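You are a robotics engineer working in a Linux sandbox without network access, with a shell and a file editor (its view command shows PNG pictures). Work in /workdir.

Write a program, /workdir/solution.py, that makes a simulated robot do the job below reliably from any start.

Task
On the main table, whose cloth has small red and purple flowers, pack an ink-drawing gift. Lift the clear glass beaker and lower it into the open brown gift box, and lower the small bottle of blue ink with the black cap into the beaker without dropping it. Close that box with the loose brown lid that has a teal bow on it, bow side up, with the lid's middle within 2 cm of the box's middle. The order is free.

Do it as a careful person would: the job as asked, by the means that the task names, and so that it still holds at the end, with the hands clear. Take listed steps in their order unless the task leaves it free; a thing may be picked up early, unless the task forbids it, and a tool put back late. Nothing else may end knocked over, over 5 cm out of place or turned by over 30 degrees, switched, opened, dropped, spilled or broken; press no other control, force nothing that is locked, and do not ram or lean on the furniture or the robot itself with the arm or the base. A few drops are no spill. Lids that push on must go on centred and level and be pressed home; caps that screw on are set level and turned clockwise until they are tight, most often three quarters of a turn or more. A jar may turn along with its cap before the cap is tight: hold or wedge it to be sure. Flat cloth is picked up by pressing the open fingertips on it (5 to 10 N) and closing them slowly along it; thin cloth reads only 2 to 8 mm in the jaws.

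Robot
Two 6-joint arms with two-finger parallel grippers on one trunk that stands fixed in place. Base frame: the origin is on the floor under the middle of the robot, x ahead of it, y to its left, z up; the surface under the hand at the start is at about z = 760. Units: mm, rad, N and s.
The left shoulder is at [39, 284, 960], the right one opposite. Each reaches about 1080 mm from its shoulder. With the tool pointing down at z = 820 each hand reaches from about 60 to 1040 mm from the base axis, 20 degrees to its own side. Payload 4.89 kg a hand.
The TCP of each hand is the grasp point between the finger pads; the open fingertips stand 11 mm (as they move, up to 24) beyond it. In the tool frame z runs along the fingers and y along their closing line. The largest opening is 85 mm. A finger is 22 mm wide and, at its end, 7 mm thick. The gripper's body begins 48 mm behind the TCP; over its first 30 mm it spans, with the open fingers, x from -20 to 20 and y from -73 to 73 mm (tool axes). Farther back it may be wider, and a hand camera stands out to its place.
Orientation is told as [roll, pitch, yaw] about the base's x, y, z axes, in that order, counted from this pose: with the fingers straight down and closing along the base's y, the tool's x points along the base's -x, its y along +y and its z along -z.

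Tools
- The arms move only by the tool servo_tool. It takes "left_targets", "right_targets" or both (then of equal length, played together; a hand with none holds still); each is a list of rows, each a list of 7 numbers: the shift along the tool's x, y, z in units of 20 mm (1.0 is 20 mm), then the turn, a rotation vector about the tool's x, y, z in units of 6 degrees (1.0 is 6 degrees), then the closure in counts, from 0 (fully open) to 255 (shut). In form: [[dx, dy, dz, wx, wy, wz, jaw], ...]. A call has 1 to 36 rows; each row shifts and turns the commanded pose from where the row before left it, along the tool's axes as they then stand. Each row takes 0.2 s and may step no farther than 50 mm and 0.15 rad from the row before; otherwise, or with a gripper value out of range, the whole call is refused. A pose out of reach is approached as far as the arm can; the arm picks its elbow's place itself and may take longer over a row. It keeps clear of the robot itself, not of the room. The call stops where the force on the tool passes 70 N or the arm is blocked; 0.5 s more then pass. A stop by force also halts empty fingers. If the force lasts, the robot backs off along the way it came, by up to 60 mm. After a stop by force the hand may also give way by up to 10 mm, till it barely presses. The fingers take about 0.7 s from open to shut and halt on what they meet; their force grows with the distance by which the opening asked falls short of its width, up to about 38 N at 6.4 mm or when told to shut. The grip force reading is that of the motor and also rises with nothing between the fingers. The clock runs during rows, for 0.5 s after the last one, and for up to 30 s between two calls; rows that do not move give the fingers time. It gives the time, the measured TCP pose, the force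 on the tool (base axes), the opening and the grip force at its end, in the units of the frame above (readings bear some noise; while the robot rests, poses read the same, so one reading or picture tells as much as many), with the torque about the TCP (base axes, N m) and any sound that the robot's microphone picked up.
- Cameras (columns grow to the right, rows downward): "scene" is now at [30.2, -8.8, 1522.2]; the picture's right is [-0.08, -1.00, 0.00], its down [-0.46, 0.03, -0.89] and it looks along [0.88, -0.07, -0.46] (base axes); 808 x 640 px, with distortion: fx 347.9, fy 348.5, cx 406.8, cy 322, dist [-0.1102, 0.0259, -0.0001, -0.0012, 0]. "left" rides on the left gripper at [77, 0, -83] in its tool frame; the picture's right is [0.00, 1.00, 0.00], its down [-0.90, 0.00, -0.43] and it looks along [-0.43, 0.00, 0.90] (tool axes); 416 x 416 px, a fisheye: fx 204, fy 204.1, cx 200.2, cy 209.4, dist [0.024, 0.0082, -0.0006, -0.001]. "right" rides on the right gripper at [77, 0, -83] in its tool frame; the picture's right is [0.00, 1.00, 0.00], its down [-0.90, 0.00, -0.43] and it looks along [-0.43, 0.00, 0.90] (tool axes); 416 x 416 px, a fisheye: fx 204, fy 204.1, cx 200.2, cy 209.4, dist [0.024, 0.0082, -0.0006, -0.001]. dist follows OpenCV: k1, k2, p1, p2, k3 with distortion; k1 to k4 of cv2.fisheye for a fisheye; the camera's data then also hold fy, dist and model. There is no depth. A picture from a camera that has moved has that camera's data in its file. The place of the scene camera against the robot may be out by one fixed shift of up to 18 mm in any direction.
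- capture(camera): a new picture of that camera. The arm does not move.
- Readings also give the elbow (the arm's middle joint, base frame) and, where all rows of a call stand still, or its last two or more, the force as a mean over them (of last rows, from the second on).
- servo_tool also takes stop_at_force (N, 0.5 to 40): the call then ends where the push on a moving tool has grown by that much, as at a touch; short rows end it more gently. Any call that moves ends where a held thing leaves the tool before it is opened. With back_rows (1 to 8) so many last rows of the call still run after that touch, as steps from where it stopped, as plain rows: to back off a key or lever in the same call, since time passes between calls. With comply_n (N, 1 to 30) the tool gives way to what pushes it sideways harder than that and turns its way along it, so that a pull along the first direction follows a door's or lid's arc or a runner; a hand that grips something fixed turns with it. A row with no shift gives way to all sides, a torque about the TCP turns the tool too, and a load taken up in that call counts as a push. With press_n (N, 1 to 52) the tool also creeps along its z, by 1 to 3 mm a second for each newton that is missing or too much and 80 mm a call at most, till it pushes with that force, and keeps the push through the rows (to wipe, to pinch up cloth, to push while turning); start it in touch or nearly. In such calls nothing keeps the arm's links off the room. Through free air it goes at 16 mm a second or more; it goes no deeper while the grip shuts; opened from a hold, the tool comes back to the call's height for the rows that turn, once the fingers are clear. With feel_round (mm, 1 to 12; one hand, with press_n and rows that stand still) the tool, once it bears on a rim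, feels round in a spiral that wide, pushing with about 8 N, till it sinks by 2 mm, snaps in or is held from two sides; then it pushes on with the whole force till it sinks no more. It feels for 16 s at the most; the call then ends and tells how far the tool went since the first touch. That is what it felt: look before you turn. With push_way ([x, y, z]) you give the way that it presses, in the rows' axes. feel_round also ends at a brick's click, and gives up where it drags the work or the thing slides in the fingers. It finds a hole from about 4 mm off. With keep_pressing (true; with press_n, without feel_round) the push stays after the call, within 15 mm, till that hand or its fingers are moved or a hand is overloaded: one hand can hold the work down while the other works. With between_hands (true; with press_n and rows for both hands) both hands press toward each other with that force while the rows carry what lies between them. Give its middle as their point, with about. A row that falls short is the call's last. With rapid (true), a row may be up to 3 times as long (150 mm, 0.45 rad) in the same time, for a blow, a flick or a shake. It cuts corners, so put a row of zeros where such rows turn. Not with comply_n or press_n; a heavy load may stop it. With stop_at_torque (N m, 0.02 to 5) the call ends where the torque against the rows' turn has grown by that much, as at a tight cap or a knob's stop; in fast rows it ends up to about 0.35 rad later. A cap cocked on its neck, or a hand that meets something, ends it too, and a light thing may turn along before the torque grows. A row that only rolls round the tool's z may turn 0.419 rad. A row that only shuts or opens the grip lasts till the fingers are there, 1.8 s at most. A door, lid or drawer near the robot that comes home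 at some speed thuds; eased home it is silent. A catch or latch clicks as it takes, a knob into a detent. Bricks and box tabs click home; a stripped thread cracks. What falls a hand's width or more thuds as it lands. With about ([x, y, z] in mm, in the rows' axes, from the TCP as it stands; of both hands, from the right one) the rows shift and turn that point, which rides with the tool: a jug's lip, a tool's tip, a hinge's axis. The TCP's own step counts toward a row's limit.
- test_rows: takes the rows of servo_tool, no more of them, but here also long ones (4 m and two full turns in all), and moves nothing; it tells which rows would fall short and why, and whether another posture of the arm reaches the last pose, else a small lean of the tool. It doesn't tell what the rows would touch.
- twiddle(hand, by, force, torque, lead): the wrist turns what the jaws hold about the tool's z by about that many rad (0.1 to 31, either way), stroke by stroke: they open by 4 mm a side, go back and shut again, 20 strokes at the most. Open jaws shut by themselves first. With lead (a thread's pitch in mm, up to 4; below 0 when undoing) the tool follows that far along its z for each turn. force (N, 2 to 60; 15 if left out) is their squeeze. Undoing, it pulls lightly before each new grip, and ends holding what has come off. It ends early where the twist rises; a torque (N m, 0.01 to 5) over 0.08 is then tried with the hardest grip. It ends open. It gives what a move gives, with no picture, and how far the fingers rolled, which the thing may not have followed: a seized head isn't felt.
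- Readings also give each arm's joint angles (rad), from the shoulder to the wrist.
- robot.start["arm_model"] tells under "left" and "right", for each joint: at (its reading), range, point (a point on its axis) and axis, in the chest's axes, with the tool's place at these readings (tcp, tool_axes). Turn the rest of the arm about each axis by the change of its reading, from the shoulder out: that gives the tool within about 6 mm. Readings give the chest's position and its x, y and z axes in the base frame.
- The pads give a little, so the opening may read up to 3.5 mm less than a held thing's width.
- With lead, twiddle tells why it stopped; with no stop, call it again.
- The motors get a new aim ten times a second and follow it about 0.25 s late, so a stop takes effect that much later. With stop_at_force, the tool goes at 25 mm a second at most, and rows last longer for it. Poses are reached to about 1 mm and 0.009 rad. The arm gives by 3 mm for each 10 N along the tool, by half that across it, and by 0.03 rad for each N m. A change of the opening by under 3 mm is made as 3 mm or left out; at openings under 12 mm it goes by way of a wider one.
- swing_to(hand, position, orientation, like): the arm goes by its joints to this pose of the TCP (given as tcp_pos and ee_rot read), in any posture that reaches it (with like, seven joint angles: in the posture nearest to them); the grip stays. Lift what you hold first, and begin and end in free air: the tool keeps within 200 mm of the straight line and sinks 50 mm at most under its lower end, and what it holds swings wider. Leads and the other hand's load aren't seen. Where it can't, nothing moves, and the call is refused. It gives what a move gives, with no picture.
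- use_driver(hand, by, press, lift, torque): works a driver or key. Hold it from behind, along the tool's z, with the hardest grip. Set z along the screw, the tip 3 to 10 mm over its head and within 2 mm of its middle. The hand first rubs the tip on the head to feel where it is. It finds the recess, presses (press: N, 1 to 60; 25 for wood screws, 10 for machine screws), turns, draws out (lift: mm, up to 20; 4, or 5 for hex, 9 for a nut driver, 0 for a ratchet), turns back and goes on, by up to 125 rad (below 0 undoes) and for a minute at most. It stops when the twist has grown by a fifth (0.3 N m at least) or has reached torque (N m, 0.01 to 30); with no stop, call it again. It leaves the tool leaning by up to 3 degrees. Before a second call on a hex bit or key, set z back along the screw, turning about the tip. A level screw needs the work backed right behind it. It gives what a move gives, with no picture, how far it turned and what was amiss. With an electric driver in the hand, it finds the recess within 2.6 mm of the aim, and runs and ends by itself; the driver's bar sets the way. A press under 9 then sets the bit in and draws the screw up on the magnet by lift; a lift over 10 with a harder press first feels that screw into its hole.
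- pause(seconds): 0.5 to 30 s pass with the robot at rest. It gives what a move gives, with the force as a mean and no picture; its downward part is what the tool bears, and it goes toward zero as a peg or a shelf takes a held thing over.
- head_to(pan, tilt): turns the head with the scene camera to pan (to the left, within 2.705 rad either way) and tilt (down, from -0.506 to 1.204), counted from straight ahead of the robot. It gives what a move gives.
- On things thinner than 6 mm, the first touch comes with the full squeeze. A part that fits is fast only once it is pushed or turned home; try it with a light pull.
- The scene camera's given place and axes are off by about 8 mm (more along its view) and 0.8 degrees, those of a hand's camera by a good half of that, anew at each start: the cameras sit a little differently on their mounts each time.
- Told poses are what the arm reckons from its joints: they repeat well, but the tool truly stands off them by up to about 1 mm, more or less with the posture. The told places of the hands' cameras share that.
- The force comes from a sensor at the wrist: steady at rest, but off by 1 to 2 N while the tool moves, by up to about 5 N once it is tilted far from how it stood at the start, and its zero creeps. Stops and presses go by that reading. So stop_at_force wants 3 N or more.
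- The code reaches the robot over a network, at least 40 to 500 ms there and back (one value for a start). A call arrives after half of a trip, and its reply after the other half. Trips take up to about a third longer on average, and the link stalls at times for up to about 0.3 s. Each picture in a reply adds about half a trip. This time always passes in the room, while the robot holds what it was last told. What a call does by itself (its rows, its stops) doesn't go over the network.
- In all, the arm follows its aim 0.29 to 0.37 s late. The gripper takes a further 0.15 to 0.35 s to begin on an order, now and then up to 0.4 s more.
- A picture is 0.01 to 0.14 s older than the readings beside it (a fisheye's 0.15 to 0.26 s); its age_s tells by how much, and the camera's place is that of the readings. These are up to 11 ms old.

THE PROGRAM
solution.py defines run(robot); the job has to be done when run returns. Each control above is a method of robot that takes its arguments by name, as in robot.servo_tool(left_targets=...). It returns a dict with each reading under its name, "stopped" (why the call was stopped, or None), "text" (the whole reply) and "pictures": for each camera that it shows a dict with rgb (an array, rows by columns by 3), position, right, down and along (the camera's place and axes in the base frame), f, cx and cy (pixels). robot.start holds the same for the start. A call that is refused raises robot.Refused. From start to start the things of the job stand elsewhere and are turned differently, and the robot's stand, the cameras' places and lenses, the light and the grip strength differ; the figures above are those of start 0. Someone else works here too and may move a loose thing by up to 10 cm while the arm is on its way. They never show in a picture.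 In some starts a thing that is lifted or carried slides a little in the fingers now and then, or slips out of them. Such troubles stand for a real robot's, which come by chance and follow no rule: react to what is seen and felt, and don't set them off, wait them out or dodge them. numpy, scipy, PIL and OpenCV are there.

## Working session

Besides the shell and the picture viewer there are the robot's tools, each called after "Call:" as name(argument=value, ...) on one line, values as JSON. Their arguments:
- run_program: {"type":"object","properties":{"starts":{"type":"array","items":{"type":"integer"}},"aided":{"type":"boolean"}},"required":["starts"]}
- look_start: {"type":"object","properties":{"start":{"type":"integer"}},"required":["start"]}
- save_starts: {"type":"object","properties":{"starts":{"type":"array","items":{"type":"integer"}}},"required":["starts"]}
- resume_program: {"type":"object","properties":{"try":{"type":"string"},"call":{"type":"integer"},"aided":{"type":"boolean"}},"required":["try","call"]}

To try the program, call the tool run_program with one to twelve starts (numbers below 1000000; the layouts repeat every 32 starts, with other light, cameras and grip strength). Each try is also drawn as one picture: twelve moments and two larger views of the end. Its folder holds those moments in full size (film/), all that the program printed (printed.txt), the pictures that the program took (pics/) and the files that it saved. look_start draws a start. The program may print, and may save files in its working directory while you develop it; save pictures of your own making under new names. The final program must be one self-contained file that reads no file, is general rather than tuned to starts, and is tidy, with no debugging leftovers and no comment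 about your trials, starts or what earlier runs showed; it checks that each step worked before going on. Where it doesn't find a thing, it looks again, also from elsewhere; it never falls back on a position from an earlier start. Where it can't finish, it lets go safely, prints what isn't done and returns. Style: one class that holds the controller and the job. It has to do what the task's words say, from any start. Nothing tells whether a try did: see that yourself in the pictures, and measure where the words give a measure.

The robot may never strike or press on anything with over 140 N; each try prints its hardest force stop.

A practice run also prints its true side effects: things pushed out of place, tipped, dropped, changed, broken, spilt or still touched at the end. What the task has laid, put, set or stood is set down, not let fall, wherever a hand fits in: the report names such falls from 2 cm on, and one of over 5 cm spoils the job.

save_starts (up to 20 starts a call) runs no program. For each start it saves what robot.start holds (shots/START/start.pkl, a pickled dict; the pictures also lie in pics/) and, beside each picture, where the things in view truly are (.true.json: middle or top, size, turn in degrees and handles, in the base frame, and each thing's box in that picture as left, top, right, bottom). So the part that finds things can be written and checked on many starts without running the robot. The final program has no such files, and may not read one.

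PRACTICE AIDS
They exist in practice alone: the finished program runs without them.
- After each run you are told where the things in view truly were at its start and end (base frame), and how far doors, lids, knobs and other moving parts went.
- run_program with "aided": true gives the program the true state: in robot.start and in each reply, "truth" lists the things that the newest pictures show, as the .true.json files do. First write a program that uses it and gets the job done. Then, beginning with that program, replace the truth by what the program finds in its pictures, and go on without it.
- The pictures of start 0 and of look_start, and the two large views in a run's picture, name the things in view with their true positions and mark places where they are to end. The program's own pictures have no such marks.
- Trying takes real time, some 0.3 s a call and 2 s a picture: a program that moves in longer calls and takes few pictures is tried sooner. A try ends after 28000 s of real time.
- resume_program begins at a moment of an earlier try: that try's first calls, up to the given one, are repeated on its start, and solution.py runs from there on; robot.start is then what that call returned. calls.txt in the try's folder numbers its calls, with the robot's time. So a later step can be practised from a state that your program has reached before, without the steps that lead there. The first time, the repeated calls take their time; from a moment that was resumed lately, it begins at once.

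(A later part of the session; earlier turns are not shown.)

View /workdir/view/a.png

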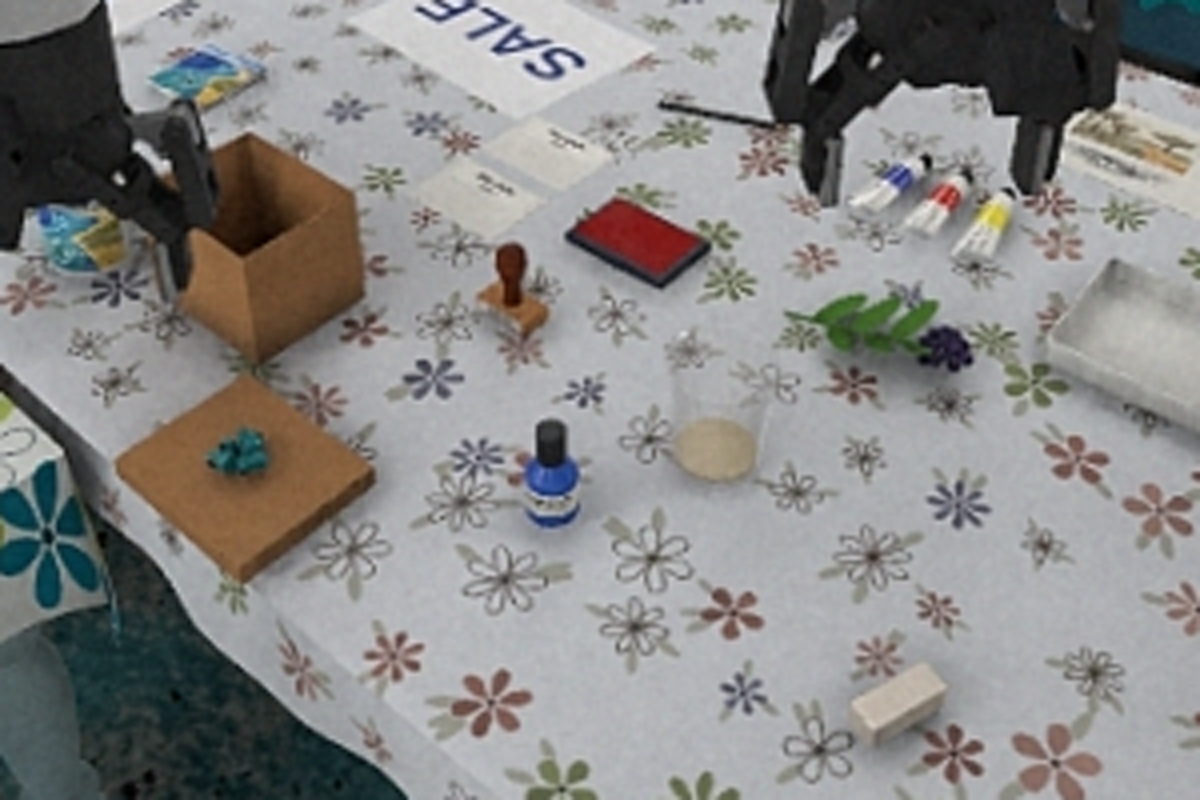

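View /workdir/view/b.png

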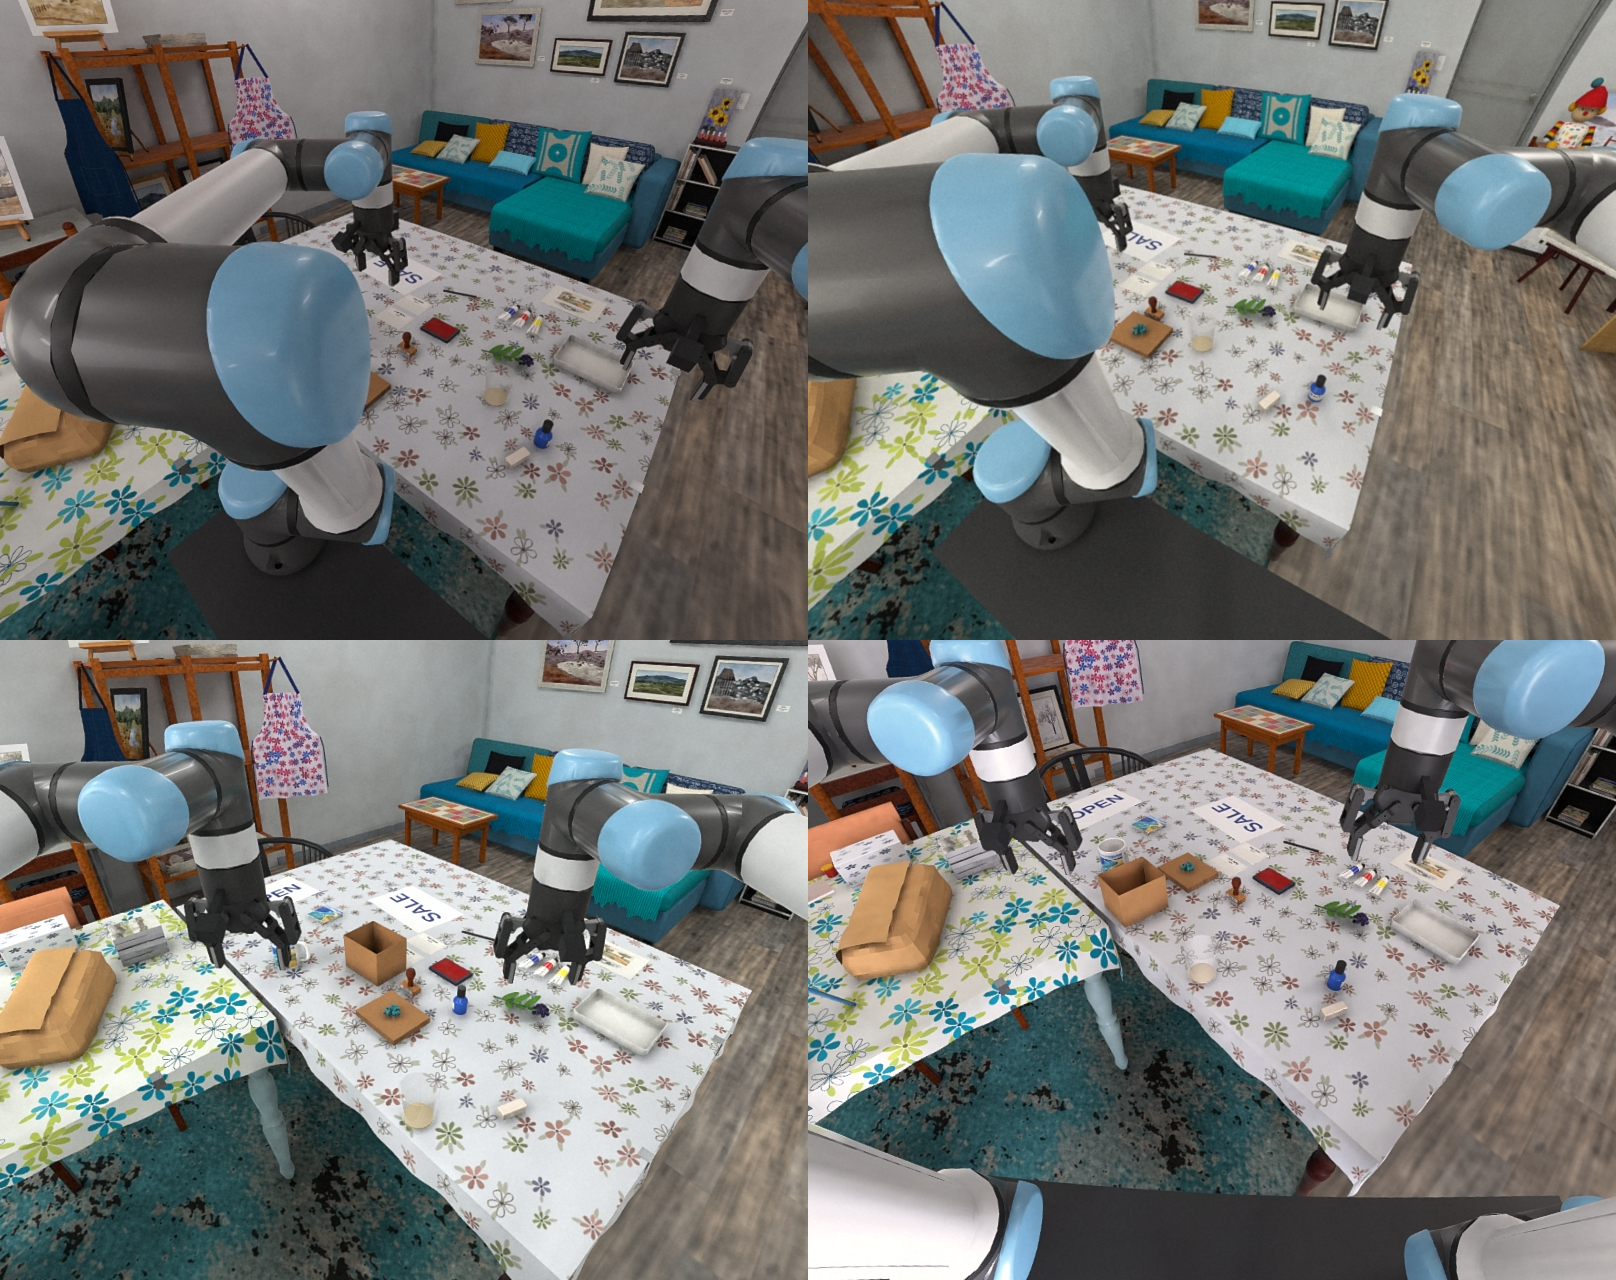

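```bash
cd /workdir; cat > dev/kin.py <<'E'
import numpy as np, pickle
from scipy.spatial.transform import Rotation as Rot
def load(s): return pickle.load(open(f'/workdir/shots/{s}/start.pkl','rb'))
R0=np.diag([-1.,1,-1])
def fk(m,q):
    R=np.eye(3);t=np.zeros(3);pts=[];axs=[]
    for i in range(7):
        a=np.array(m['axis'][i]);p=np.array(m['point'][i])
        pts.append(R@p+t);axs.append(R@a)
        if np.linalg.norm(a)<.5: continue
        Ri=Rot.from_rotvec(a/np.linalg.norm(a)*(q[i]-m['at'][i])).as_matrix()
        t=R@(p-Ri@p)+t;R=R@Ri
    return R@np.array(m['tcp'])+t,R@np.array(m['tool_axes']).T,pts,axs
if __name__=='__main__':
    for s in (0,15):
      d=load(s)
      for h in ('left','right'):
        m=d['arm_model'][h]
        p,R,pts,axs=fk(m,[0,0,0,0,0,0,0])
        print(h,np.round(p,1));print(np.round(R,3));print(np.round(pts,1));print(np.round(axs,3))
E
python3 dev/kin.py | head -40
```

```text
left [160.  44. 817.]
[[-1. -0. -0.]
 [ 0.  0. -1.]
 [ 0. -1. -0.]]
[[ 60. 420.   0.]
 [ 60. 282.   0.]
 [ 60. 282.   0.]
 [ 60. 413. 425.]
 [ 60. 413. 817.]
 [ 60. 286. 817.]
 [160. 186. 817.]]
[[ 0.  0. -1.]
 [ 0.  1.  0.]
 [ 0.  0.  0.]
 [ 0.  1. -0.]
 [-0. -1. -0.]
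 [ 1. -0. -0.]
 [ 0.  1.  0.]]
right [160.  -43.9 816.9]
[[-1. -0. -0.]
 [-0.  0.  1.]
 [-0.  1. -0.]]
[[  60.  -420.     0. ]
 [  60.  -282.     0. ]
 [  60.  -282.     0. ]
 [  60.  -413.   425. ]
 [  60.  -412.9  816.9]
 [  60.1 -286.   816.9]
 [ 160.1 -186.   816.9]]
[[ 0.  0.  1.]
 [-0.  1.  0.]
 [ 0.  0.  0.]
 [-0.  1. -0.]
 [ 0. -1. -0.]
 [-1. -0.  0.]
 [-0.  1. -0.]]
left [160.1  43.9 817. ]
[[-1.  0.  0.]
 [-0. -0. -1.]
 [-0. -1.  0.]]
```

```bash
cd /workdir; cat > solution.py <<'E'
import numpy as np, pickle, time
from scipy.spatial.transform import Rotation as Rot
R0=np.diag([-1.,1,-1])
def Rz(a): return Rot.from_euler('z',a,degrees=True).as_matrix()
def Ry(a): return Rot.from_euler('y',a,degrees=True).as_matrix()
class X:
    def __init__(s,r): s.r=r; s.last=r.start; s.jaw={'left':0,'right':0}; s.log=[]
    def pose(s,h): return np.array(s.last[h+'_tcp_pos']),Rot.from_euler('xyz',s.last[h+'_ee_rot']).as_matrix()@R0
    def move(s,h,p,R,step=30,**k):
        p=np.array(p,float)
        p0,Ra=s.pose(h); w=Rot.from_matrix(Ra.T@R).as_rotvec()
        n=int(max(np.linalg.norm(p-p0)/step,np.linalg.norm(w)/.13))+1
        rows=[]
        for i in range(n):
            Ri=Ra@Rot.from_rotvec(w*i/n).as_matrix()
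            rows.append([*(Ri.T@(p-p0)/n/20),*(np.degrees(w/n)/6),s.jaw[h]])
        rows=[[float(v) for v in r] for r in rows]
        t=time.time()
        while rows:
            s.last=s.r.servo_tool(**{h+'_targets':rows[:36]},**k); rows=rows[36:]
        q,Q=s.pose(h)
        print(h,'to',np.round(p),'err',np.round(q-p,1),np.round(Rot.from_matrix(R.T@Q).as_rotvec(),3),s.last['stopped'],list(s.last.get('pictures',{})),s.last['t'],round(time.time()-t,1))
    def snap(s,c,tag):
        o=s.r.capture(camera=c); s.last=o
        s.log.append((tag,c,dict(o)))
    def look(s,h,tgt,az,el,dist,tag):
        # camera looks at tgt from azimuth az, tool tilt el
        R=Rz(az)@Ry(-el)@R0
        al=R@np.array([-.43,0,.9]); up=R@np.array([.9,0,.43])
        d=al*np.cos(.2)+up*np.sin(.2)
        cam=np.array(tgt)-d*dist
        s.move(h,cam-R@np.array([77,0,-83.]),R); s.snap(h,tag)
def run(robot):
    x=X(robot)
    T={t['name']:t for t in robot.start['truth']} if isinstance(robot.start['truth'],list) else None
    print(robot.start['truth'])
    if T is None: T={t['name']:t for t in robot.start['truth']['things']}
    bk=T['glue size beaker']['centre'];bo=T['cobalt ink bottle']['centre'];li=T['gift box lid']['centre'];bx=T['open gift box']['centre']
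    x.look('right',bk,0,0,260,'bk')
    print(x.last['text'])
    x.look('right',bk,0,0,190,'bk')
    x.look('right',bk,0,25,200,'bk')
    x.look('right',bk,40,25,200,'bk')
    x.move('right',[560,-250,1000],R0)
    x.look('right',bo,0,0,190,'bo')
    x.look('right',bo,90,20,190,'bo')
    x.move('right',[560,-350,1100],R0)
    x.look('left',bx,0,0,300,'bx')
    x.look('left',bx,-40,-15,230,'bx')
    x.look('left',li,0,0,250,'li')
    x.look('left',li,0,0,160,'li')
    x.look('left',li,-45,25,170,'li')
    x.look('left',li,-90,-20,150,'li')
    pickle.dump(x.log,open('log.pkl','wb'))
E
```

```text
(no output)
```

Call:
run_program(starts=[1], aided=true)

```text
start 1: the program crashed; ended at 3 s after 2 calls; force stops 0; side effects: none; picture: runs/003_start1/film.png
truly, at the start (base frame, mm): glue size beaker middle [783.0, -211.0, 805.0], turned -84.0 degrees; open gift box top [811.0, 189.0, 762.0], turned 45.0 degrees; cobalt ink bottle middle [407.0, -206.0, 799.0], turned -92.0 degrees; size beaker top [783.0, -211.0, 764.0], turned -84.0 degrees; gift box lid middle [646.0, 23.0, 776.0], turned -135.0 degrees; open gift box middle [811.0, 189.0, 814.0], turned 45.0 degrees; block eraser middle [509.0, -269.0, 771.0], turned -65.0 degrees
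truly, at the end (base frame, mm): glue size beaker middle [783.0, -211.0, 805.0], turned -84.0 degrees; open gift box top [811.0, 189.0, 762.0], turned 45.0 degrees; cobalt ink bottle middle [407.0, -206.0, 799.0], turned -92.0 degrees; size beaker top [783.0, -211.0, 764.0], turned -84.0 degrees; gift box lid middle [646.0, 23.0, 776.0], turned -135.0 degrees; open gift box middle [811.0, 189.0, 814.0], turned 45.0 degrees; silk flower sprig middle [834.0, -339.0, 780.0], turned -125.0 degrees; sold stamp middle [898.0, -49.0, 796.0], turned -135.0 degrees; red ink pad middle [983.0, -162.0, 767.0], turned -135.0 degrees; block eraser middle [509.0, -269.0, 771.0], turned -65.0 degrees; cadmium red paint tube middle [1013.0, -447.0, 771.0], turned -47.0 degrees; ultramarine paint tube middle [1048.0, -412.0, 771.0], turned -55.0 degrees; lemon yellow paint tube middle [977.0, -482.0, 771.0], turned -39.0 degrees; price card middle [1068.0, -21.0, 760.0], turned -135.0 degrees; price card middle [1138.0, -92.0, 760.0], turned -135.0 degrees; paint tray middle [785.0, -587.0, 772.0], turned -135.0 degrees
[{'name': 'glue size beaker', 'centre': [783.0, -211.0, 805.0], 'size': [80.0, 78.0, 90.0], 'yaw': -84.0, 'tilt': 0, 'foot_top_z': [760.0, 850.0]}, {'name': 'open gift box', 'top': [811.0, 189.0, 762.0], 'size': [132.0, 107.0], 'yaw': 45.0}, {'name': 'cobalt ink bottle', 'centre': [407.0, -206.0, 799.0], 'size': [38.0, 36.0, 78.0], 'yaw': -92.0, 'tilt': 0, 'foot_top_z': [760.0, 838.0]}, {'name': 'size beaker', 'top': [783.0, -211.0, 764.0], 'size': [45.0, 45.0], 'yaw': -84.0}, {'name': 'gift box lid', 'centre': [646.0, 23.0, 776.0], 'size': [146.0, 121.0, 33.0], 'yaw': -135.0, 'tilt': 0, 'foot_top_z': [760.0, 793.0]}, {'name': 'open gift box', 'centre': [811.0, 189.0,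 814.0], 'size': [140.0, 115.0, 108.0], 'yaw': 45.0, 'tilt': 0, 'foot_top_z': [760.0, 868.0]}, {'name': 'block eraser', 'centre': [509.0, -269.0, 771.0], 'size': [60.0, 24.0, 22.0], 'yaw': -65.0, 'tilt': 0, 'foot_top_z': [760.0, 782.0]}]
right to [ 797. -211.  974.] err [ 0.7  1.1 -0.3] [0.    0.002 0.   ] None [] 3.2 8.5
taken
Traceback (most recent call last):
  File "solution.py", line 41, in run
    x.look('right',bk,0,0,190,'bk')
    ~~~~~~^^^^^^^^^^^^^^^^^^^^^^^^^
  File "solution.py", line 32, in look
    s.move(h,cam-R@np.array([77,0,-83.]),R); s.snap(h,tag)
    ~~~~~~^^^^^^^^^^^^^^^^^^^^^^^^^^^^^^^^^
  File "solution.py", line 11, in move
    p0,Ra=s.pose(h); w=Rot.from_matrix(Ra.T@R).as_rotvec()
          ~~~~~~^^^
  File "solution.py", line 8, in pose
    def pose(s,h): return np.array(s.last[h+'_tcp_pos']),Rot.from_euler('xyz',s.last[h+'_ee_rot']).as_matrix()@R0
                                   ~~~~~~^^^^^^^^^^^^^^
KeyError: 'right_tcp_pos'
```

```bash
cd /workdir; sed -i 's/o=s.r.capture(camera=c); s.last=o/o=s.r.capture(camera=c); o=dict(o); o["pose"]=s.pose(c) if c!="scene" else None/' solution.py; ls -R runs | head -30
```

```text
runs:
003_start1

runs/003_start1:
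calls.txt
film
film.png
pics
printed.txt
solution.py

runs/003_start1/film:
00_0s.png
01_0s.png
02_0s.png
03_0s.png
04_0s.png
05_0s.png
06_3s.png
07_3s.png
08_3s.png
09_3s.png
10_3s.png
11_3s.png

runs/003_start1/pics:
000_left.json
000_left.png
000_right.json
000_right.png
```

Call:
run_program(starts=[1], aided=true)

```text
start 1: the program ran to its end; ended at 34 s after 26 calls; force stops 0; side effects: size beaker was dragged, not carried; picture: runs/004_start1/film.png
truly, at the start (base frame, mm): glue size beaker middle [783.0, -211.0, 805.0], turned -84.0 degrees; open gift box top [811.0, 189.0, 762.0], turned 45.0 degrees; cobalt ink bottle middle [407.0, -206.0, 799.0], turned -92.0 degrees; size beaker top [783.0, -211.0, 764.0], turned -84.0 degrees; gift box lid middle [646.0, 23.0, 776.0], turned -135.0 degrees; open gift box middle [811.0, 189.0, 814.0], turned 45.0 degrees; block eraser middle [509.0, -269.0, 771.0], turned -65.0 degrees
truly, at the end (base frame, mm): glue size beaker middle [842.0, -212.0, 805.0], turned -83.0 degrees; open gift box top [811.0, 189.0, 762.0], turned 45.0 degrees; cobalt ink bottle middle [407.0, -206.0, 799.0], turned -92.0 degrees; size beaker top [842.0, -212.0, 764.0], turned -83.0 degrees; gift box lid middle [646.0, 23.0, 776.0], turned -135.0 degrees; open gift box middle [811.0, 189.0, 814.0], turned 45.0 degrees; sold stamp middle [898.0, -49.0, 796.0], turned -135.0 degrees; block eraser middle [509.0, -269.0, 771.0], turned -65.0 degrees; red ink pad middle [983.0, -162.0, 767.0], turned -135.0 degrees; silk flower sprig middle [834.0, -339.0, 780.0], turned -125.0 degrees
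'name': 'size beaker', 'top': [783.0, -211.0, 764.0], 'size': [45.0, 45.0], 'yaw': -84.0}, {'name': 'gift box lid', 'centre': [646.0, 23.0, 776.0], 'size': [146.0, 121.0, 33.0], 'yaw': -135.0, 'tilt': 0, 'foot_top_z': [760.0, 793.0]}, {'name': 'open gift box', 'centre': [811.0, 189.0, 814.0], 'size': [140.0, 115.0, 108.0], 'yaw': 45.0, 'tilt': 0, 'foot_top_z': [760.0, 868.0]}, {'name': 'block eraser', 'centre': [509.0, -269.0, 771.0], 'size': [60.0, 24.0, 22.0], 'yaw': -65.0, 'tilt': 0, 'foot_top_z': [760.0, 782.0]}]
right to [ 797. -211.  974.] err [ 0.7  1.1 -0.2] [ 0.002  0.002 -0.   ] None [] 3.1 8.1
t: 3.1
left_tcp_pos: [539.1, 152.5, 1113.8]
left_ee_rot: [0.0, 0.0, 0.0]
left_force: [0.4, -0.7, 0.1]
left_moment: [0.11, 0.05, 0.0]
left_finger_gap: 85.1
left_finger_force: 0.1
left_joint angles: [0.262, 0.096, 0.0, 1.543, 1.641, 1.571, 0.262]
left_elbow: [98.0, 403.0, 1383.1]
right_tcp_pos: [797.6, -209.9, 973.3]
right_ee_rot: [-0.002, 0.002, 0.0]
right_force: [0.0, 0.0, 0.4]
right_moment: [-0.01, 0.0, 0.0]
right_finger_gap: 85.1
right_finger_force: 0.1
right_joint angles: [0.101, 0.689, 0.0, 1.066, 1.754, 1.571, 0.101]
right_elbow: [328.0, -386.0, 1287.8]
right joints allow a turn about the tool's z of: [2.967, -3.142]
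chest position: [0.0, -0.2, 960.0]
chest axes: [[1.0, 0.0001, 0.0], [-0.0001, 1.0, 0.0], [0.0, 0.0, 1.0]]
head pan, tilt: [-0.037, 0.813]
right to [ 814. -211.  906.] err [-0.1 -0.2  1.1] [0. 0. 0.] None [] 4.6 3.2
right to [ 762. -211.  917.] err [-0.1  0.  -1. ] [-0.003 -0.001 -0.002] None [] 6.3 5.0
right to [ 767. -224.  917.] err [ 0.2 -0.7  0.1] [0.008 0.    0.002] None [] 8.4 5.6
right to [ 560. -250. 1000.] err [ 0.2 -0.4 -0.4] [-0.004  0.    -0.005] None [] 10.8 7.3
right to [ 438. -206.  900.] err [-0.8  0.   0.8] [-0.002  0.002  0.002] None [] 12.8 5.8
right to [ 407. -211.  904.] err [ 0.2  0.  -0.4] [ 0.002  0.    -0.001] None [] 16.3 10.6
right to [ 560. -350. 1100.] err [ 0.1 -0.9 -0.3] [-0.002  0.    -0.003] None [] 19.7 9.7
left to [ 815.  189. 1021.] err [-0.2 -0.7  0.1] [0.    0.002 0.   ] None [] 22.5 9.1
left to [854. 153. 943.] err [-3.7  2.5  4.3] [ 0.004 -0.023 -0.051] None [] 24.7 5.7
left to [662.  23. 935.] err [-0.4  0.9  0.2] [-0.005  0.002  0.   ] None [] 27.2 7.9
left to [684.  23. 848.] err [ 0.3 -0.4 -0.4] [ 0.003 -0.002  0.002] None [] 28.9 5.2
left to [645.  24. 865.] err [ 0.2 -0.5  1.2] [-0.  0. -0.] None [] 31.2 6.8
left to [646. -36. 820.] err [-0.2 -0.4 -0.4] [-0.004 -0.005 -0.003] None [] 33.9 7.8
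```

```bash
cd /workdir; ls runs/004_start1 runs/004_start1/pics | head -50; cat runs/004_start1/calls.txt | cut -c1-200 | head -8; python3 -c "
import pickle,cv2,numpy as np
L=pickle.load(open('runs/004_start1/log.pkl','rb'))
print([k for k in L[0][2]])
for t,c,o in L: print(t,[ (x['centre']) for x in o['truth'] if x['name']=='glue size beaker'])
ims=[cv2.resize(o['pictures'][c]['rgb'],None,fx=1.25,fy=1.25,interpolation=cv2.INTER_CUBIC) for t,c,o in L]
cv2.imwrite('view/a.png',np.vstack([np.hstack(ims[0:3]),np.hstack(ims[3:6])])[:,:,::-1])
cv2.imwrite('view/b.png',np.vstack([np.hstack(ims[6:9]),np.hstack(ims[9:12])])[:,:,::-1])
"
```

```text
runs/004_start1:
calls.txt
film
film.png
log.pkl
pics
printed.txt
solution.py

runs/004_start1/pics:
000_left.json
000_left.png
000_right.json
000_right.png
000_scene.json
000_scene.png
002_right.json
002_right.png
004_right.json
004_right.png
007_right.json
007_right.png
009_right.json
009_right.png
013_right.json
013_right.png
015_right.json
015_right.png
019_left.json
019_left.png
021_left.json
021_left.png
024_left.json
024_left.png
026_left.json
026_left.png
029_left.json
029_left.png
031_left.json
031_left.png
1 3.1 s servo_tool
2 3.2 s capture
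3 4.6 s servo_tool
4 4.7 s capture
5 6.3 s servo_tool
6 6.4 s capture
7 8.4 s servo_tool
8 8.4 s capture
['stopped', 'text', 'taken', 'truth', 'pictures', 'pose']
bk [[783.0, -211.0, 805.0]]
bk [[842.0, -212.0, 805.0]]
bk [[842.0, -212.0, 805.0]]
bk [[842.0, -212.0, 805.0]]
bo [[842.0, -212.0, 805.0]]
bo [[842.0, -212.0, 805.0]]
bx [[842.0, -212.0, 805.0]]
bx [[842.0, -212.0, 805.0]]
li [[842.0, -212.0, 805.0]]
li [[842.0, -212.0, 805.0]]
li [[842.0, -212.0, 805.0]]
li [[842.0, -212.0, 805.0]]
```

View /workdir/view/a.png

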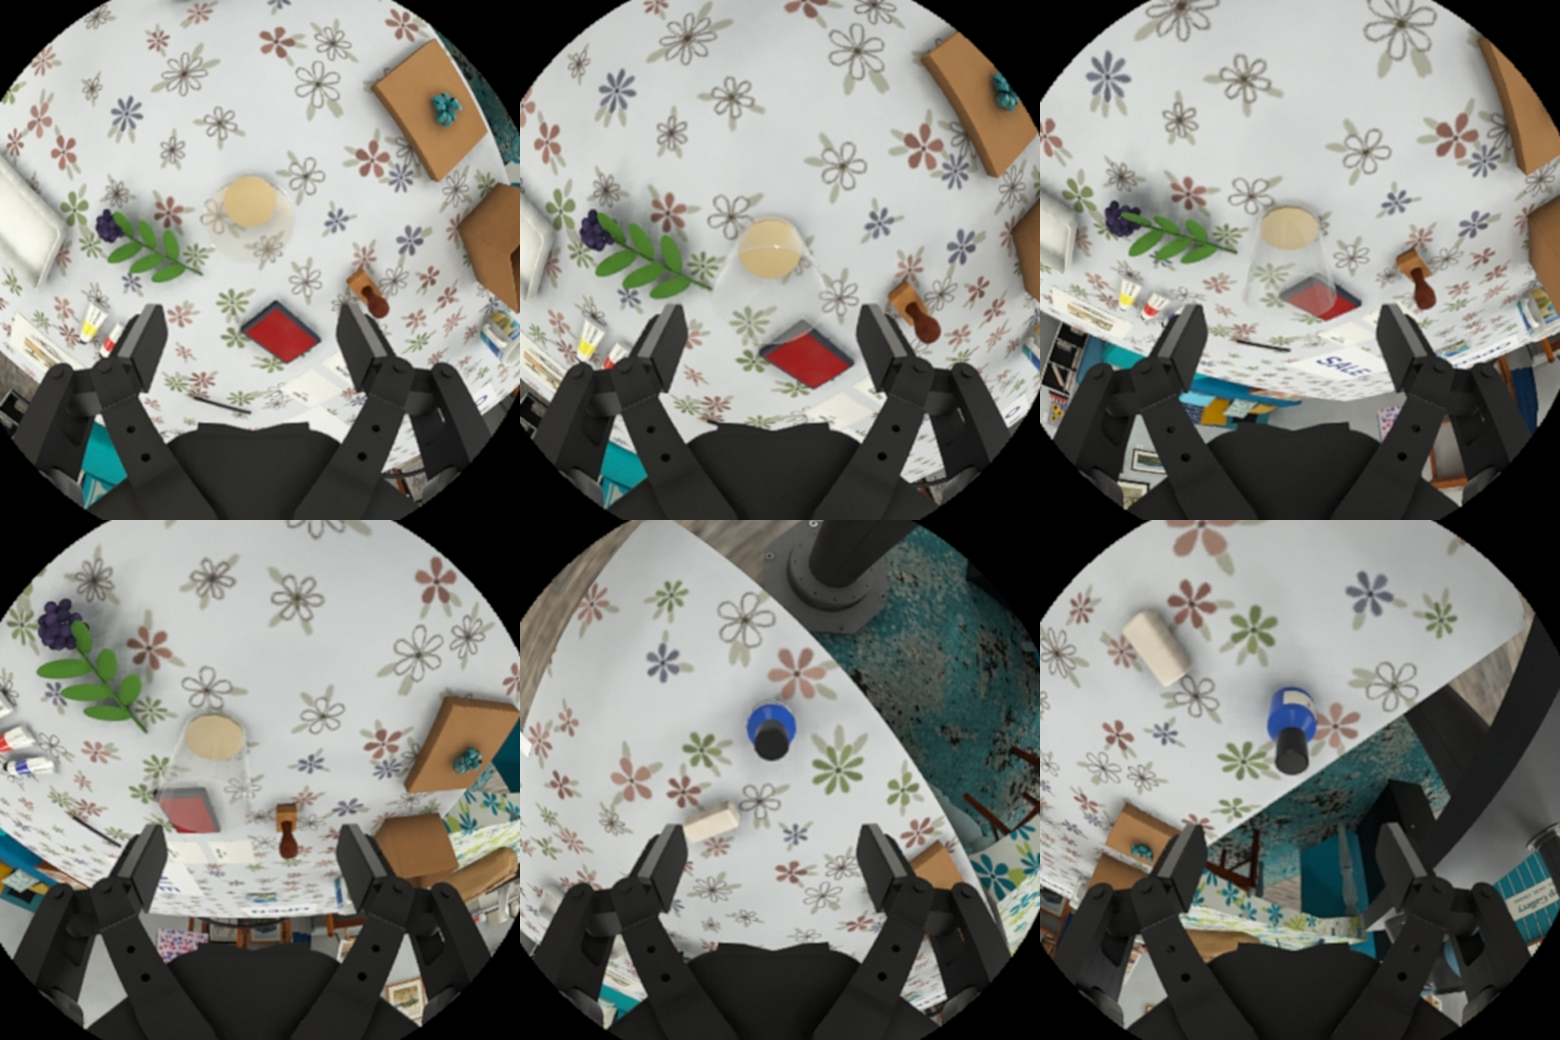

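View /workdir/view/b.png

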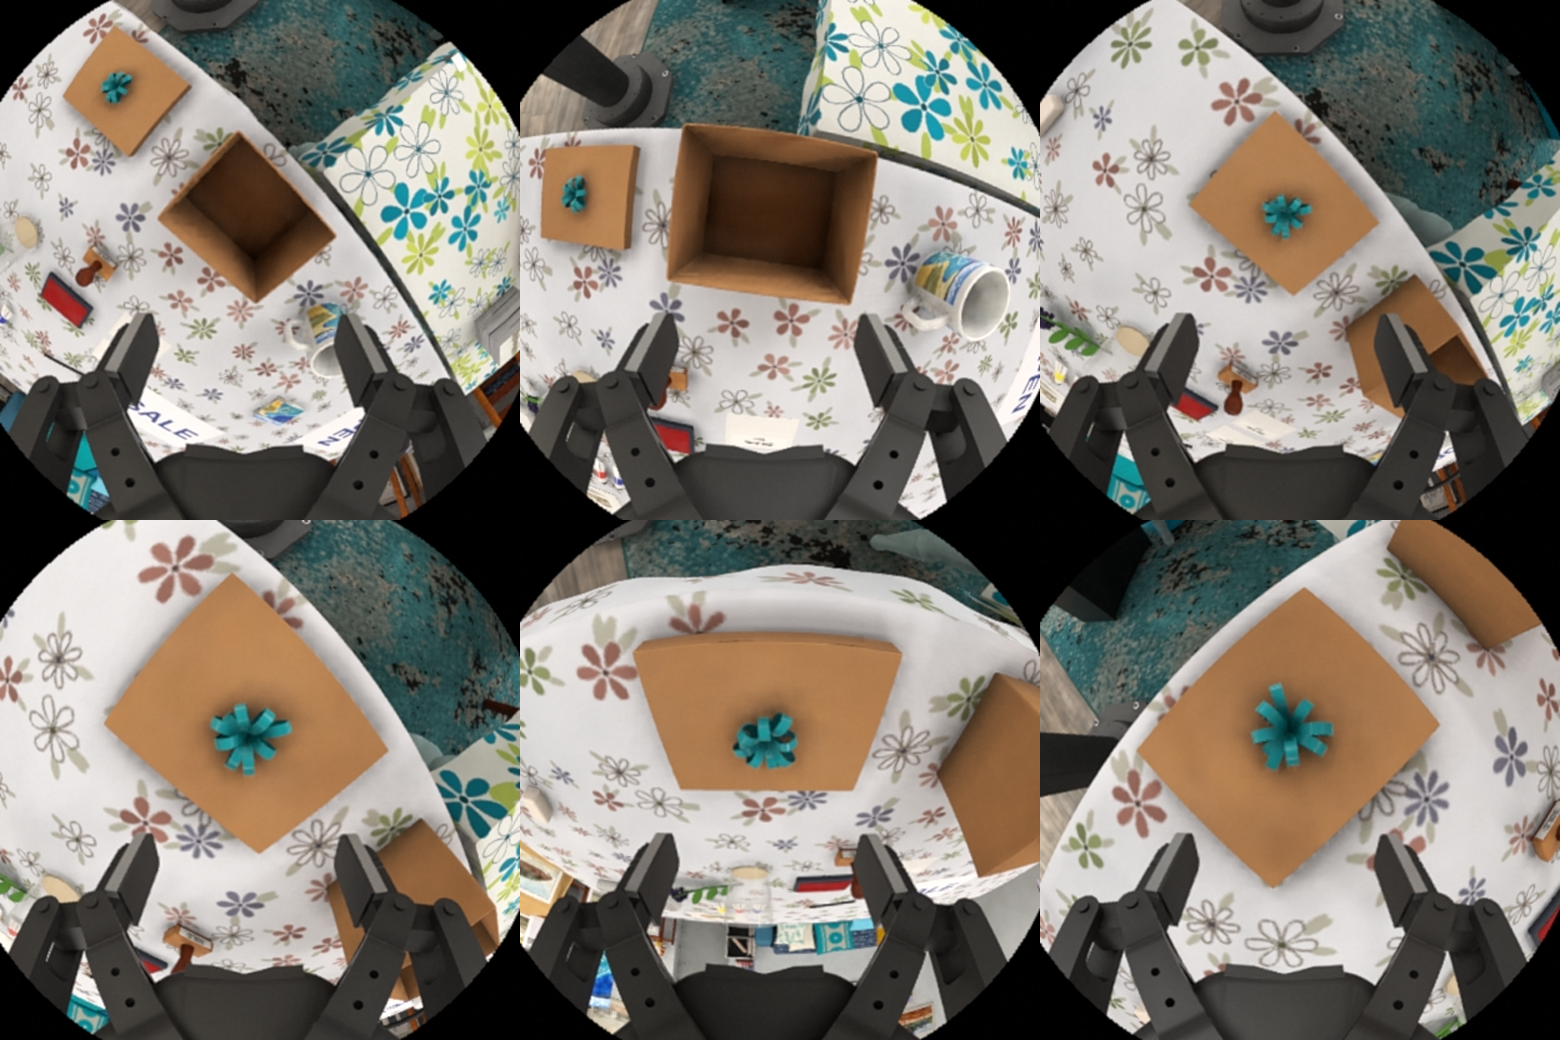

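```bash
cd /workdir; cat > dev/base.py <<'E'
import numpy as np, pickle, time, cv2
from scipy.spatial.transform import Rotation as Rot
DOWN=np.diag([-1.,1,-1])
def rot(axis,deg): return Rot.from_euler(axis,deg,degrees=True).as_matrix()
def attitude(az,tilt,spin=0.):
    return rot('z',az)@rot('y',-tilt)@rot('z',spin)@DOWN
def wrap(a,period=360.): return (a+period/2)%period-period/2
class Base:
    def __init__(s,robot):
        s.robot=robot; s.state=dict(robot.start); s.jaw={'left':0,'right':0}; s.log=[]
    def pose(s,h): return np.array(s.state[h+'_tcp_pos']),Rot.from_euler('xyz',s.state[h+'_ee_rot']).as_matrix()@DOWN
    def ik(s,h,p,R):
        side=1. if h=='left' else -1.
        base=np.array([60.,420*side,960])
        z=R[:,2]; w=p-242*z-base; r=np.hypot(w[0],w[1])
        if r<140: return None
        a1=np.arctan2(w[1],w[0])+side*np.arcsin(134/r)
        n=np.array([-np.sin(a1),np.cos(a1),0]); u=np.array([np.cos(a1),np.sin(a1),0])
        a=np.cross(z,n); a/=np.linalg.norm(a)
        e=w-100*a; x,y=e@u,e[2]; d=np.hypot(x,y)
        c=np.clip((d*d-425**2-392**2)/(2*425*392),-1,1); q4=np.arccos(c)
        q2=np.arctan2(x,y)-np.arctan2(392*np.sin(q4),425+392*c)
        q5=q2+q4-np.arctan2(-a[2],a@u)
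        q6=np.arccos(-side*z@n)
        q7=side*np.arctan2(-R[:,1]@a,-R[:,0]@a)
        return np.array([-side*a1,q2,0,q4,q5,q6,q7]),817-d
    def call(s,name,**k):
        o=getattr(s.robot,name)(**k); s.state.update(o); return o
    def rows(s,h,poses):
        p0,R0=s.pose(h); out=[]
        for p,R in poses:
            out.append([*map(float,R0.T@(p-p0)/20),*map(float,np.degrees(Rot.from_matrix(R0.T@R).as_rotvec())/6),float(s.jaw[h])]); p0,R0=p,R
        return out
    def move(s,h,p,R=None,step=35,turn=.14,quiet=False,**k):
        p=np.array(p,float); p0,Ra=s.pose(h)
        if R is None: R=Ra
        w=Rot.from_matrix(Ra.T@R).as_rotvec()
        n=int(max(np.linalg.norm(p-p0)/step,np.linalg.norm(w)/turn))+1
        poses=[(p0+(p-p0)*i/n,Ra@Rot.from_rotvec(w*i/n).as_matrix()) for i in range(1,n+1)]
        while poses:
            o=s.call('servo_tool',**{h+'_targets':s.rows(h,poses[:36])},**k); poses=poses[36:]
            if o['stopped']: break
        q,Q=s.pose(h)
        if not quiet: print(h[0],'at',np.round(q,1),'err',np.round(q-p,1),np.round(Rot.from_matrix(R.T@Q).as_rotvec(),3),'F',o[h+'_force'],'gap',o[h+'_finger_gap'],o['stopped'] or '',o['t'])
        return o
    def grip(s,h,gap,n=1):
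        s.jaw[h]=float(np.clip(255*(1-gap/85),0,255))
        o=s.call('servo_tool',**{h+'_targets':[[0,0,0,0,0,0,s.jaw[h]]]*n})
        print(h[0],'grip',gap,'->',o[h+'_finger_gap'],o[h+'_finger_force'],'F',o[h+'_force'],o['t'])
    def snap(s,c,tag):
        o=s.robot.capture(camera=c)
        s.log.append((tag,c,o['pictures'][c],s.pose(c) if c!='scene' else None,o.get('truth')))
        s.state['truth']=o.get('truth'); return o['pictures'][c]
    def true(s,name):
        if not hasattr(s,'T'): s.T={}
        for t in s.state.get('truth') or []:
            if 'centre' in t: s.T[t['name']]=t
        for k,t in s.T.items():
            if name in k: return t
    def tell(s,*names):
        for n in names:
            t=s.true(n); print('   TRUE',n,t['centre'],t['yaw'],t['tilt'],t['foot_top_z'])
    def save(s): pickle.dump(s.log,open('log.pkl','wb'))
E
cat > dev/t1.py <<'E'
import sys; sys.path.insert(0,'/workdir/dev')
from base import *; from kin import load,fk
class R: start=load(0)
b=Base(R)
rng=np.random.default_rng(0)
for h in ('left','right'):
  for i in range(3):
    p=np.array([700,0,900])+rng.normal(size=3)*50;Rm=attitude(*rng.uniform(-40,40,2),rng.uniform(-180,180))
    q,m=b.ik(h,p,Rm); pp,RR,_,_=fk(R.start['arm_model'][h],q)
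    print(h,np.round(q,2),np.round(pp+[0,0,960]-p,1),np.round(np.abs(RR-Rm).max(),3))
# reach along the bearing of a far box
d=np.array([1000,-340.]);d/=np.linalg.norm(d);br=np.degrees(np.arctan2(d[1],d[0]));print(br)
for z in (850,900,970):
  print('z',z)
  for tilt in (0,15,25,35,45,55):
    row=[]
    for dev in (-45,-30,-15,-5,0,10,15,20,30,45):
      for r in range(1100,800,-2):
        q,m=b.ik('left',np.r_[np.array([60,420])+d*r,z],attitude(br+dev,tilt,180))
        if m>4:break
      row.append(f'{r}/{np.degrees(q[6]):.0f}')
    print(tilt,*row)
E
python3 dev/t1.py
```

```text
left [0.37 0.58 0.   1.54 2.54 1.44 2.31] [ 0.1 -0.1  0.1] 0.0
left [ 0.43  0.8   0.    1.29  2.33  1.95 -2.13] [ 0.1 -0.   0.1] 0.0
left [0.5  0.57 0.   1.94 3.02 1.59 0.3 ] [-0.  -0.1  0. ] 0.0
right [0.52 0.82 0.   1.1  2.04 1.78 0.1 ] [-0.1  0.  -0.1] 0.0
right [ 0.36  0.77  0.    1.32  2.34  1.49 -1.24] [-0.  -0.1 -0.2] 0.0
right [0.42 0.62 0.   1.42 2.07 1.57 1.3 ] [ 0.   0.1 -0.1] 0.0
-18.778033222445544
z 850
0 912/127 912/142 912/157 912/167 912/172 912/-178 912/-173 912/-168 912/-158 912/-143
15 956/125 966/141 974/156 976/167 976/172 974/-178 972/-173 972/-168 966/-157 956/-142
25 984/125 1000/141 1010/157 1012/167 1012/172 1010/-178 1008/-173 1006/-168 998/-157 982/-142
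35 1008/126 1028/143 1040/158 1042/168 1042/173 1040/-178 1036/-173 1034/-168 1024/-158 1002/-143
45 1024/128 1048/146 1060/161 1064/170 1064/174 1060/-178 1058/-173 1052/-169 1040/-160 1016/-146
55 1034/132 1058/150 1072/164 1076/171 1076/175 1072/-178 1068/-174 1064/-171 1048/-163 1020/-150
z 900
0 902/126 902/141 902/156 902/166 902/171 902/-179 902/-174 902/-169 902/-159 902/-144
15 948/125 958/140 966/156 968/167 968/172 966/-178 966/-173 964/-168 958/-157 948/-142
25 978/125 994/141 1004/157 1006/167 1006/172 1004/-178 1002/-173 1000/-168 992/-157 976/-142
35 1002/126 1024/143 1036/158 1038/168 1038/173 1036/-178 1034/-173 1030/-168 1020/-158 998/-143
45 1022/128 1046/146 1060/161 1064/170 1064/174 1060/-178 1056/-173 1052/-169 1040/-160 1014/-146
55 1034/132 1058/150 1074/164 1078/171 1078/175 1074/-178 1070/-174 1064/-171 1050/-163 1022/-150
z 970
0 882/126 882/141 882/156 882/166 882/171 882/-179 882/-174 882/-169 882/-159 882/-144
15 932/124 942/140 950/156 952/166 952/172 950/-178 950/-173 948/-168 942/-157 932/-142
25 962/124 980/141 990/157 994/167 994/172 992/-178 990/-173 986/-168 978/-157 962/-142
35 990/125 1012/143 1026/158 1028/168 1028/173 1026/-178 1024/-173 1020/-168 1010/-158 988/-143
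45 1014/128 1038/146 1052/161 1056/170 1056/174 1054/-178 1050/-173 1046/-169 1032/-160 1006/-146
55 1030/132 1054/150 1072/164 1076/171 1076/175 1072/-178 1068/-174 1062/-171 1048/-163 1018/-150
```

```bash
cd /workdir; cat > dev/e2.py <<'E'
def run(robot):
    b=Base(robot); Z=np.array([0,0,1.])
    def P(n,z): c=b.true(n)['centre']; return np.array([c[0],c[1],z])
    try:
        h='right'
        b.move(h,P('bottle',900),DOWN); b.snap(h,'bo'); b.grip(h,45)
        b.move(h,P('bottle',843),DOWN,step=15); b.grip(h,0); b.snap(h,'bo held')
        b.move(h,P('bottle',960),DOWN,step=20); b.call('pause',seconds=.6); print('w',b.state[h+'_force'])
        b.move(h,P('beaker',960),DOWN); b.snap(h,'over'); b.tell('bottle','beaker')
        b.move(h,P('beaker',960),DOWN); b.move(h,P('beaker',860),DOWN,step=15)
        b.move(h,P('beaker',840),DOWN,step=2,stop_at_force=3); b.snap(h,'in'); b.tell('bottle','beaker')
        b.grip(h,32); b.move(h,P('beaker',900),DOWN,step=15); b.snap(h,'out'); b.tell('bottle','beaker')
        b.grip(h,85); b.move(h,P('beaker',840),DOWN,step=10); b.grip(h,0)
        b.move(h,P('beaker',880),DOWN,step=10); b.call('pause',seconds=.6); print('w',b.state[h+'_force']); b.snap(h,'beaker held'); b.tell('bottle','beaker')
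        b.move(h,P('beaker',835),DOWN,step=3,stop_at_force=4); b.grip(h,85); b.move(h,P('beaker',950),DOWN)
        b.move(h,[560,-330,1000],DOWN)
        h='left'; Rl=attitude(-45,0)
        b.move(h,P('lid',880),Rl); b.snap(h,'lid'); b.grip(h,70); b.move(h,P('lid',880),Rl)
        b.move(h,P('lid',810),Rl,step=15); b.move(h,P('lid',780),Rl,step=2,stop_at_force=4)
        p,_=b.pose(h); b.move(h,P('lid',801),Rl); b.grip(h,0); b.snap(h,'lid held')
        b.move(h,P('lid',1050),Rl,step=20); b.call('pause',seconds=.6); print('w',b.state[h+'_force']); b.snap(h,'lid up'); b.tell('lid')
        b.move('right',[560,-190,900],attitude(65,60,0)); b.snap('right','under')
        b.move('right',[560,-330,1000],DOWN)
        b.move(h,P('gift box',950) if 0 else P('open gift',950),Rl); b.snap(h,'over box'); b.tell('lid','open gift')
        for off in (0,1.5,3):
            d=rot('z',-45)@np.array([off,0,0])
            b.move(h,P('open gift',920)+d,Rl,step=15); b.move(h,P('open gift',880)+d,Rl,step=2,stop_at_force=5); b.snap(h,'on'); b.tell('lid','open gift')
            b.move(h,P('open gift',920)+d,Rl,step=10)
    finally: b.save()
E
cat dev/base.py dev/e2.py > solution.py
```

```text
(no output)
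```

Call:
run_program(starts=[1], aided=true)

```text
start 1: the program ran to its end; ended at 84 s after 56 calls; force stops 0; side effects: pack box lid is still touched; picture: runs/005_start1/film.png
truly, at the start (base frame, mm): glue size beaker middle [783.0, -211.0, 805.0], turned -84.0 degrees; open gift box top [811.0, 189.0, 762.0], turned 45.0 degrees; cobalt ink bottle middle [407.0, -206.0, 799.0], turned -92.0 degrees; size beaker top [783.0, -211.0, 764.0], turned -84.0 degrees; gift box lid middle [646.0, 23.0, 776.0], turned -135.0 degrees; open gift box middle [811.0, 189.0, 814.0], turned 45.0 degrees; block eraser middle [509.0, -269.0, 771.0], turned -65.0 degrees
truly, at the end (base frame, mm): glue size beaker middle [783.0, -208.0, 805.0], turned -83.0 degrees; cobalt ink bottle middle [782.0, -207.0, 803.0], turned -92.0 degrees; size beaker top [783.0, -208.0, 764.0], turned -83.0 degrees; gift box lid middle [817.0, 187.0, 895.0], turned -135.0 degrees; open gift box middle [813.0, 189.0, 814.0], turned 45.0 degrees; block eraser middle [509.0, -269.0, 771.0], turned -65.0 degrees; picture mug middle [1006.0, 300.0, 808.0], turned -105.0 degrees; sold stamp middle [898.0, -49.0, 796.0], turned -135.0 degrees; silk flower sprig middle [834.0, -339.0, 780.0], turned -125.0 degrees; price card middle [1068.0, -21.0, 760.0], turned -135.0 degrees; paint tray middle [785.0, -587.0, 772.0], turned -135.0 degrees; red ink pad middle [983.0, -162.0, 767.0], turned -135.0 degrees
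  0.2 -0.5] [ 0.003 -0.002  0.004] F [-0.7, -1.2, -0.4] gap 70.4  50.3
l grip 0 -> 36.1 39.9 F [0.4, -1.0, 1.0] 52.1
l at [ 646.7   21.9 1048.8] err [-0.3 -1.1 -1.2] [ 0.002 -0.001 -0.   ] F [-0.1, -1.0, 0.0] gap 36.1  55.5
w [-0.1, -1.1, -0.2]
   TRUE lid [647.0, 22.0, 1024.0] -135.0 0 [1007.0, 1041.0]
r at [ 559.9 -190.2  900. ] err [-0.1 -0.2  0. ] [ 0.002 -0.004  0.   ] F [-2.4, 1.9, 0.4] gap 85.1  59.8
r at [ 560.8 -330.  1000.8] err [0.8 0.  0.8] [-0.002  0.    -0.004] F [-0.1, 0.4, -0.4] gap 85.1  62.9
l at [810.5 189.8 950.7] err [-0.5  0.8  0.7] [ 0.002 -0.001 -0.   ] F [-0.1, -0.9, 0.0] gap 36.1  65.2
   TRUE lid [811.0, 190.0, 926.0] -135.0 0 [909.0, 942.0]
   TRUE open gift [811.0, 189.0, 814.0] 45.0 0 [760.0, 868.0]
l at [810.7 188.6 920.6] err [-0.3 -0.4  0.6] [-0.005  0.005 -0.   ] F [-0.2, -1.8, -0.1] gap 36.1  66.9
l at [810.7 189.4 892.9] err [-0.3  0.4 12.9] [0.    0.    0.001] F [0.3, -0.8, 0.3] gap 36.1 stopped in row 18 (left hand): the force on the tool changed by as much as was asked; the commanded pose now lies on the row's line, as far along as the tool got 71.1
   TRUE lid [811.0, 189.0, 868.0] -135.0 0 [852.0, 885.0]
   TRUE open gift [812.0, 189.0, 814.0] 45.0 0 [760.0, 868.0]
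l at [812.5 188.7 919.5] err [ 0.5 -0.3 -0.5] [0.002 0.    0.001] F [-0.1, -1.4, -0.5] gap 36.1  72.6
l at [812.4 187.4 920.3] err [-0.7 -0.5  0.3] [0.002 0.    0.001] F [-0.4, -1.5, -0.8] gap 36.1  73.5
l at [812.7 187.7 893. ] err [-0.4 -0.2 13. ] [-0.     0.002  0.001] F [-0.4, -0.4, 0.0] gap 36.1 stopped in row 17 (left hand): the force on the tool changed by as much as was asked; the commanded pose now lies on the row's line, as far along as the tool got 77.5
   TRUE lid [813.0, 188.0, 869.0] -135.0 0 [852.0, 886.0]
   TRUE open gift [813.0, 189.0, 814.0] 45.0 0 [760.0, 868.0]
l at [814.5 187.8 919.6] err [ 0.4 -0.1 -0.4] [0.    0.    0.001] F [-0.9, -0.7, -0.5] gap 36.1  79.0
l at [814.6 187.9 920.6] err [-0.5  1.   0.6] [0.    0.    0.001] F [-0.2, -0.8, -0.7] gap 36.1  79.9
l at [814.7 186.9 906.3] err [-0.4  0.  26.3] [0.    0.    0.001] F [-0.3, -0.9, -0.2] gap 36.1 stopped in row 10 (left hand): the force on the tool changed by as much as was asked; the commanded pose now lies on the row's line, as far along as the tool got 82.6
   TRUE lid [815.0, 187.0, 882.0] -135.0 3 [862.0, 901.0]
   TRUE open gift [813.0, 189.0, 814.0] 45.0 0 [760.0, 868.0]
l at [816.1 186.9 920.4] err [1.  0.  0.4] [0.    0.    0.001] F [-0.4, -1.1, -0.6] gap 36.1  83.8
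```

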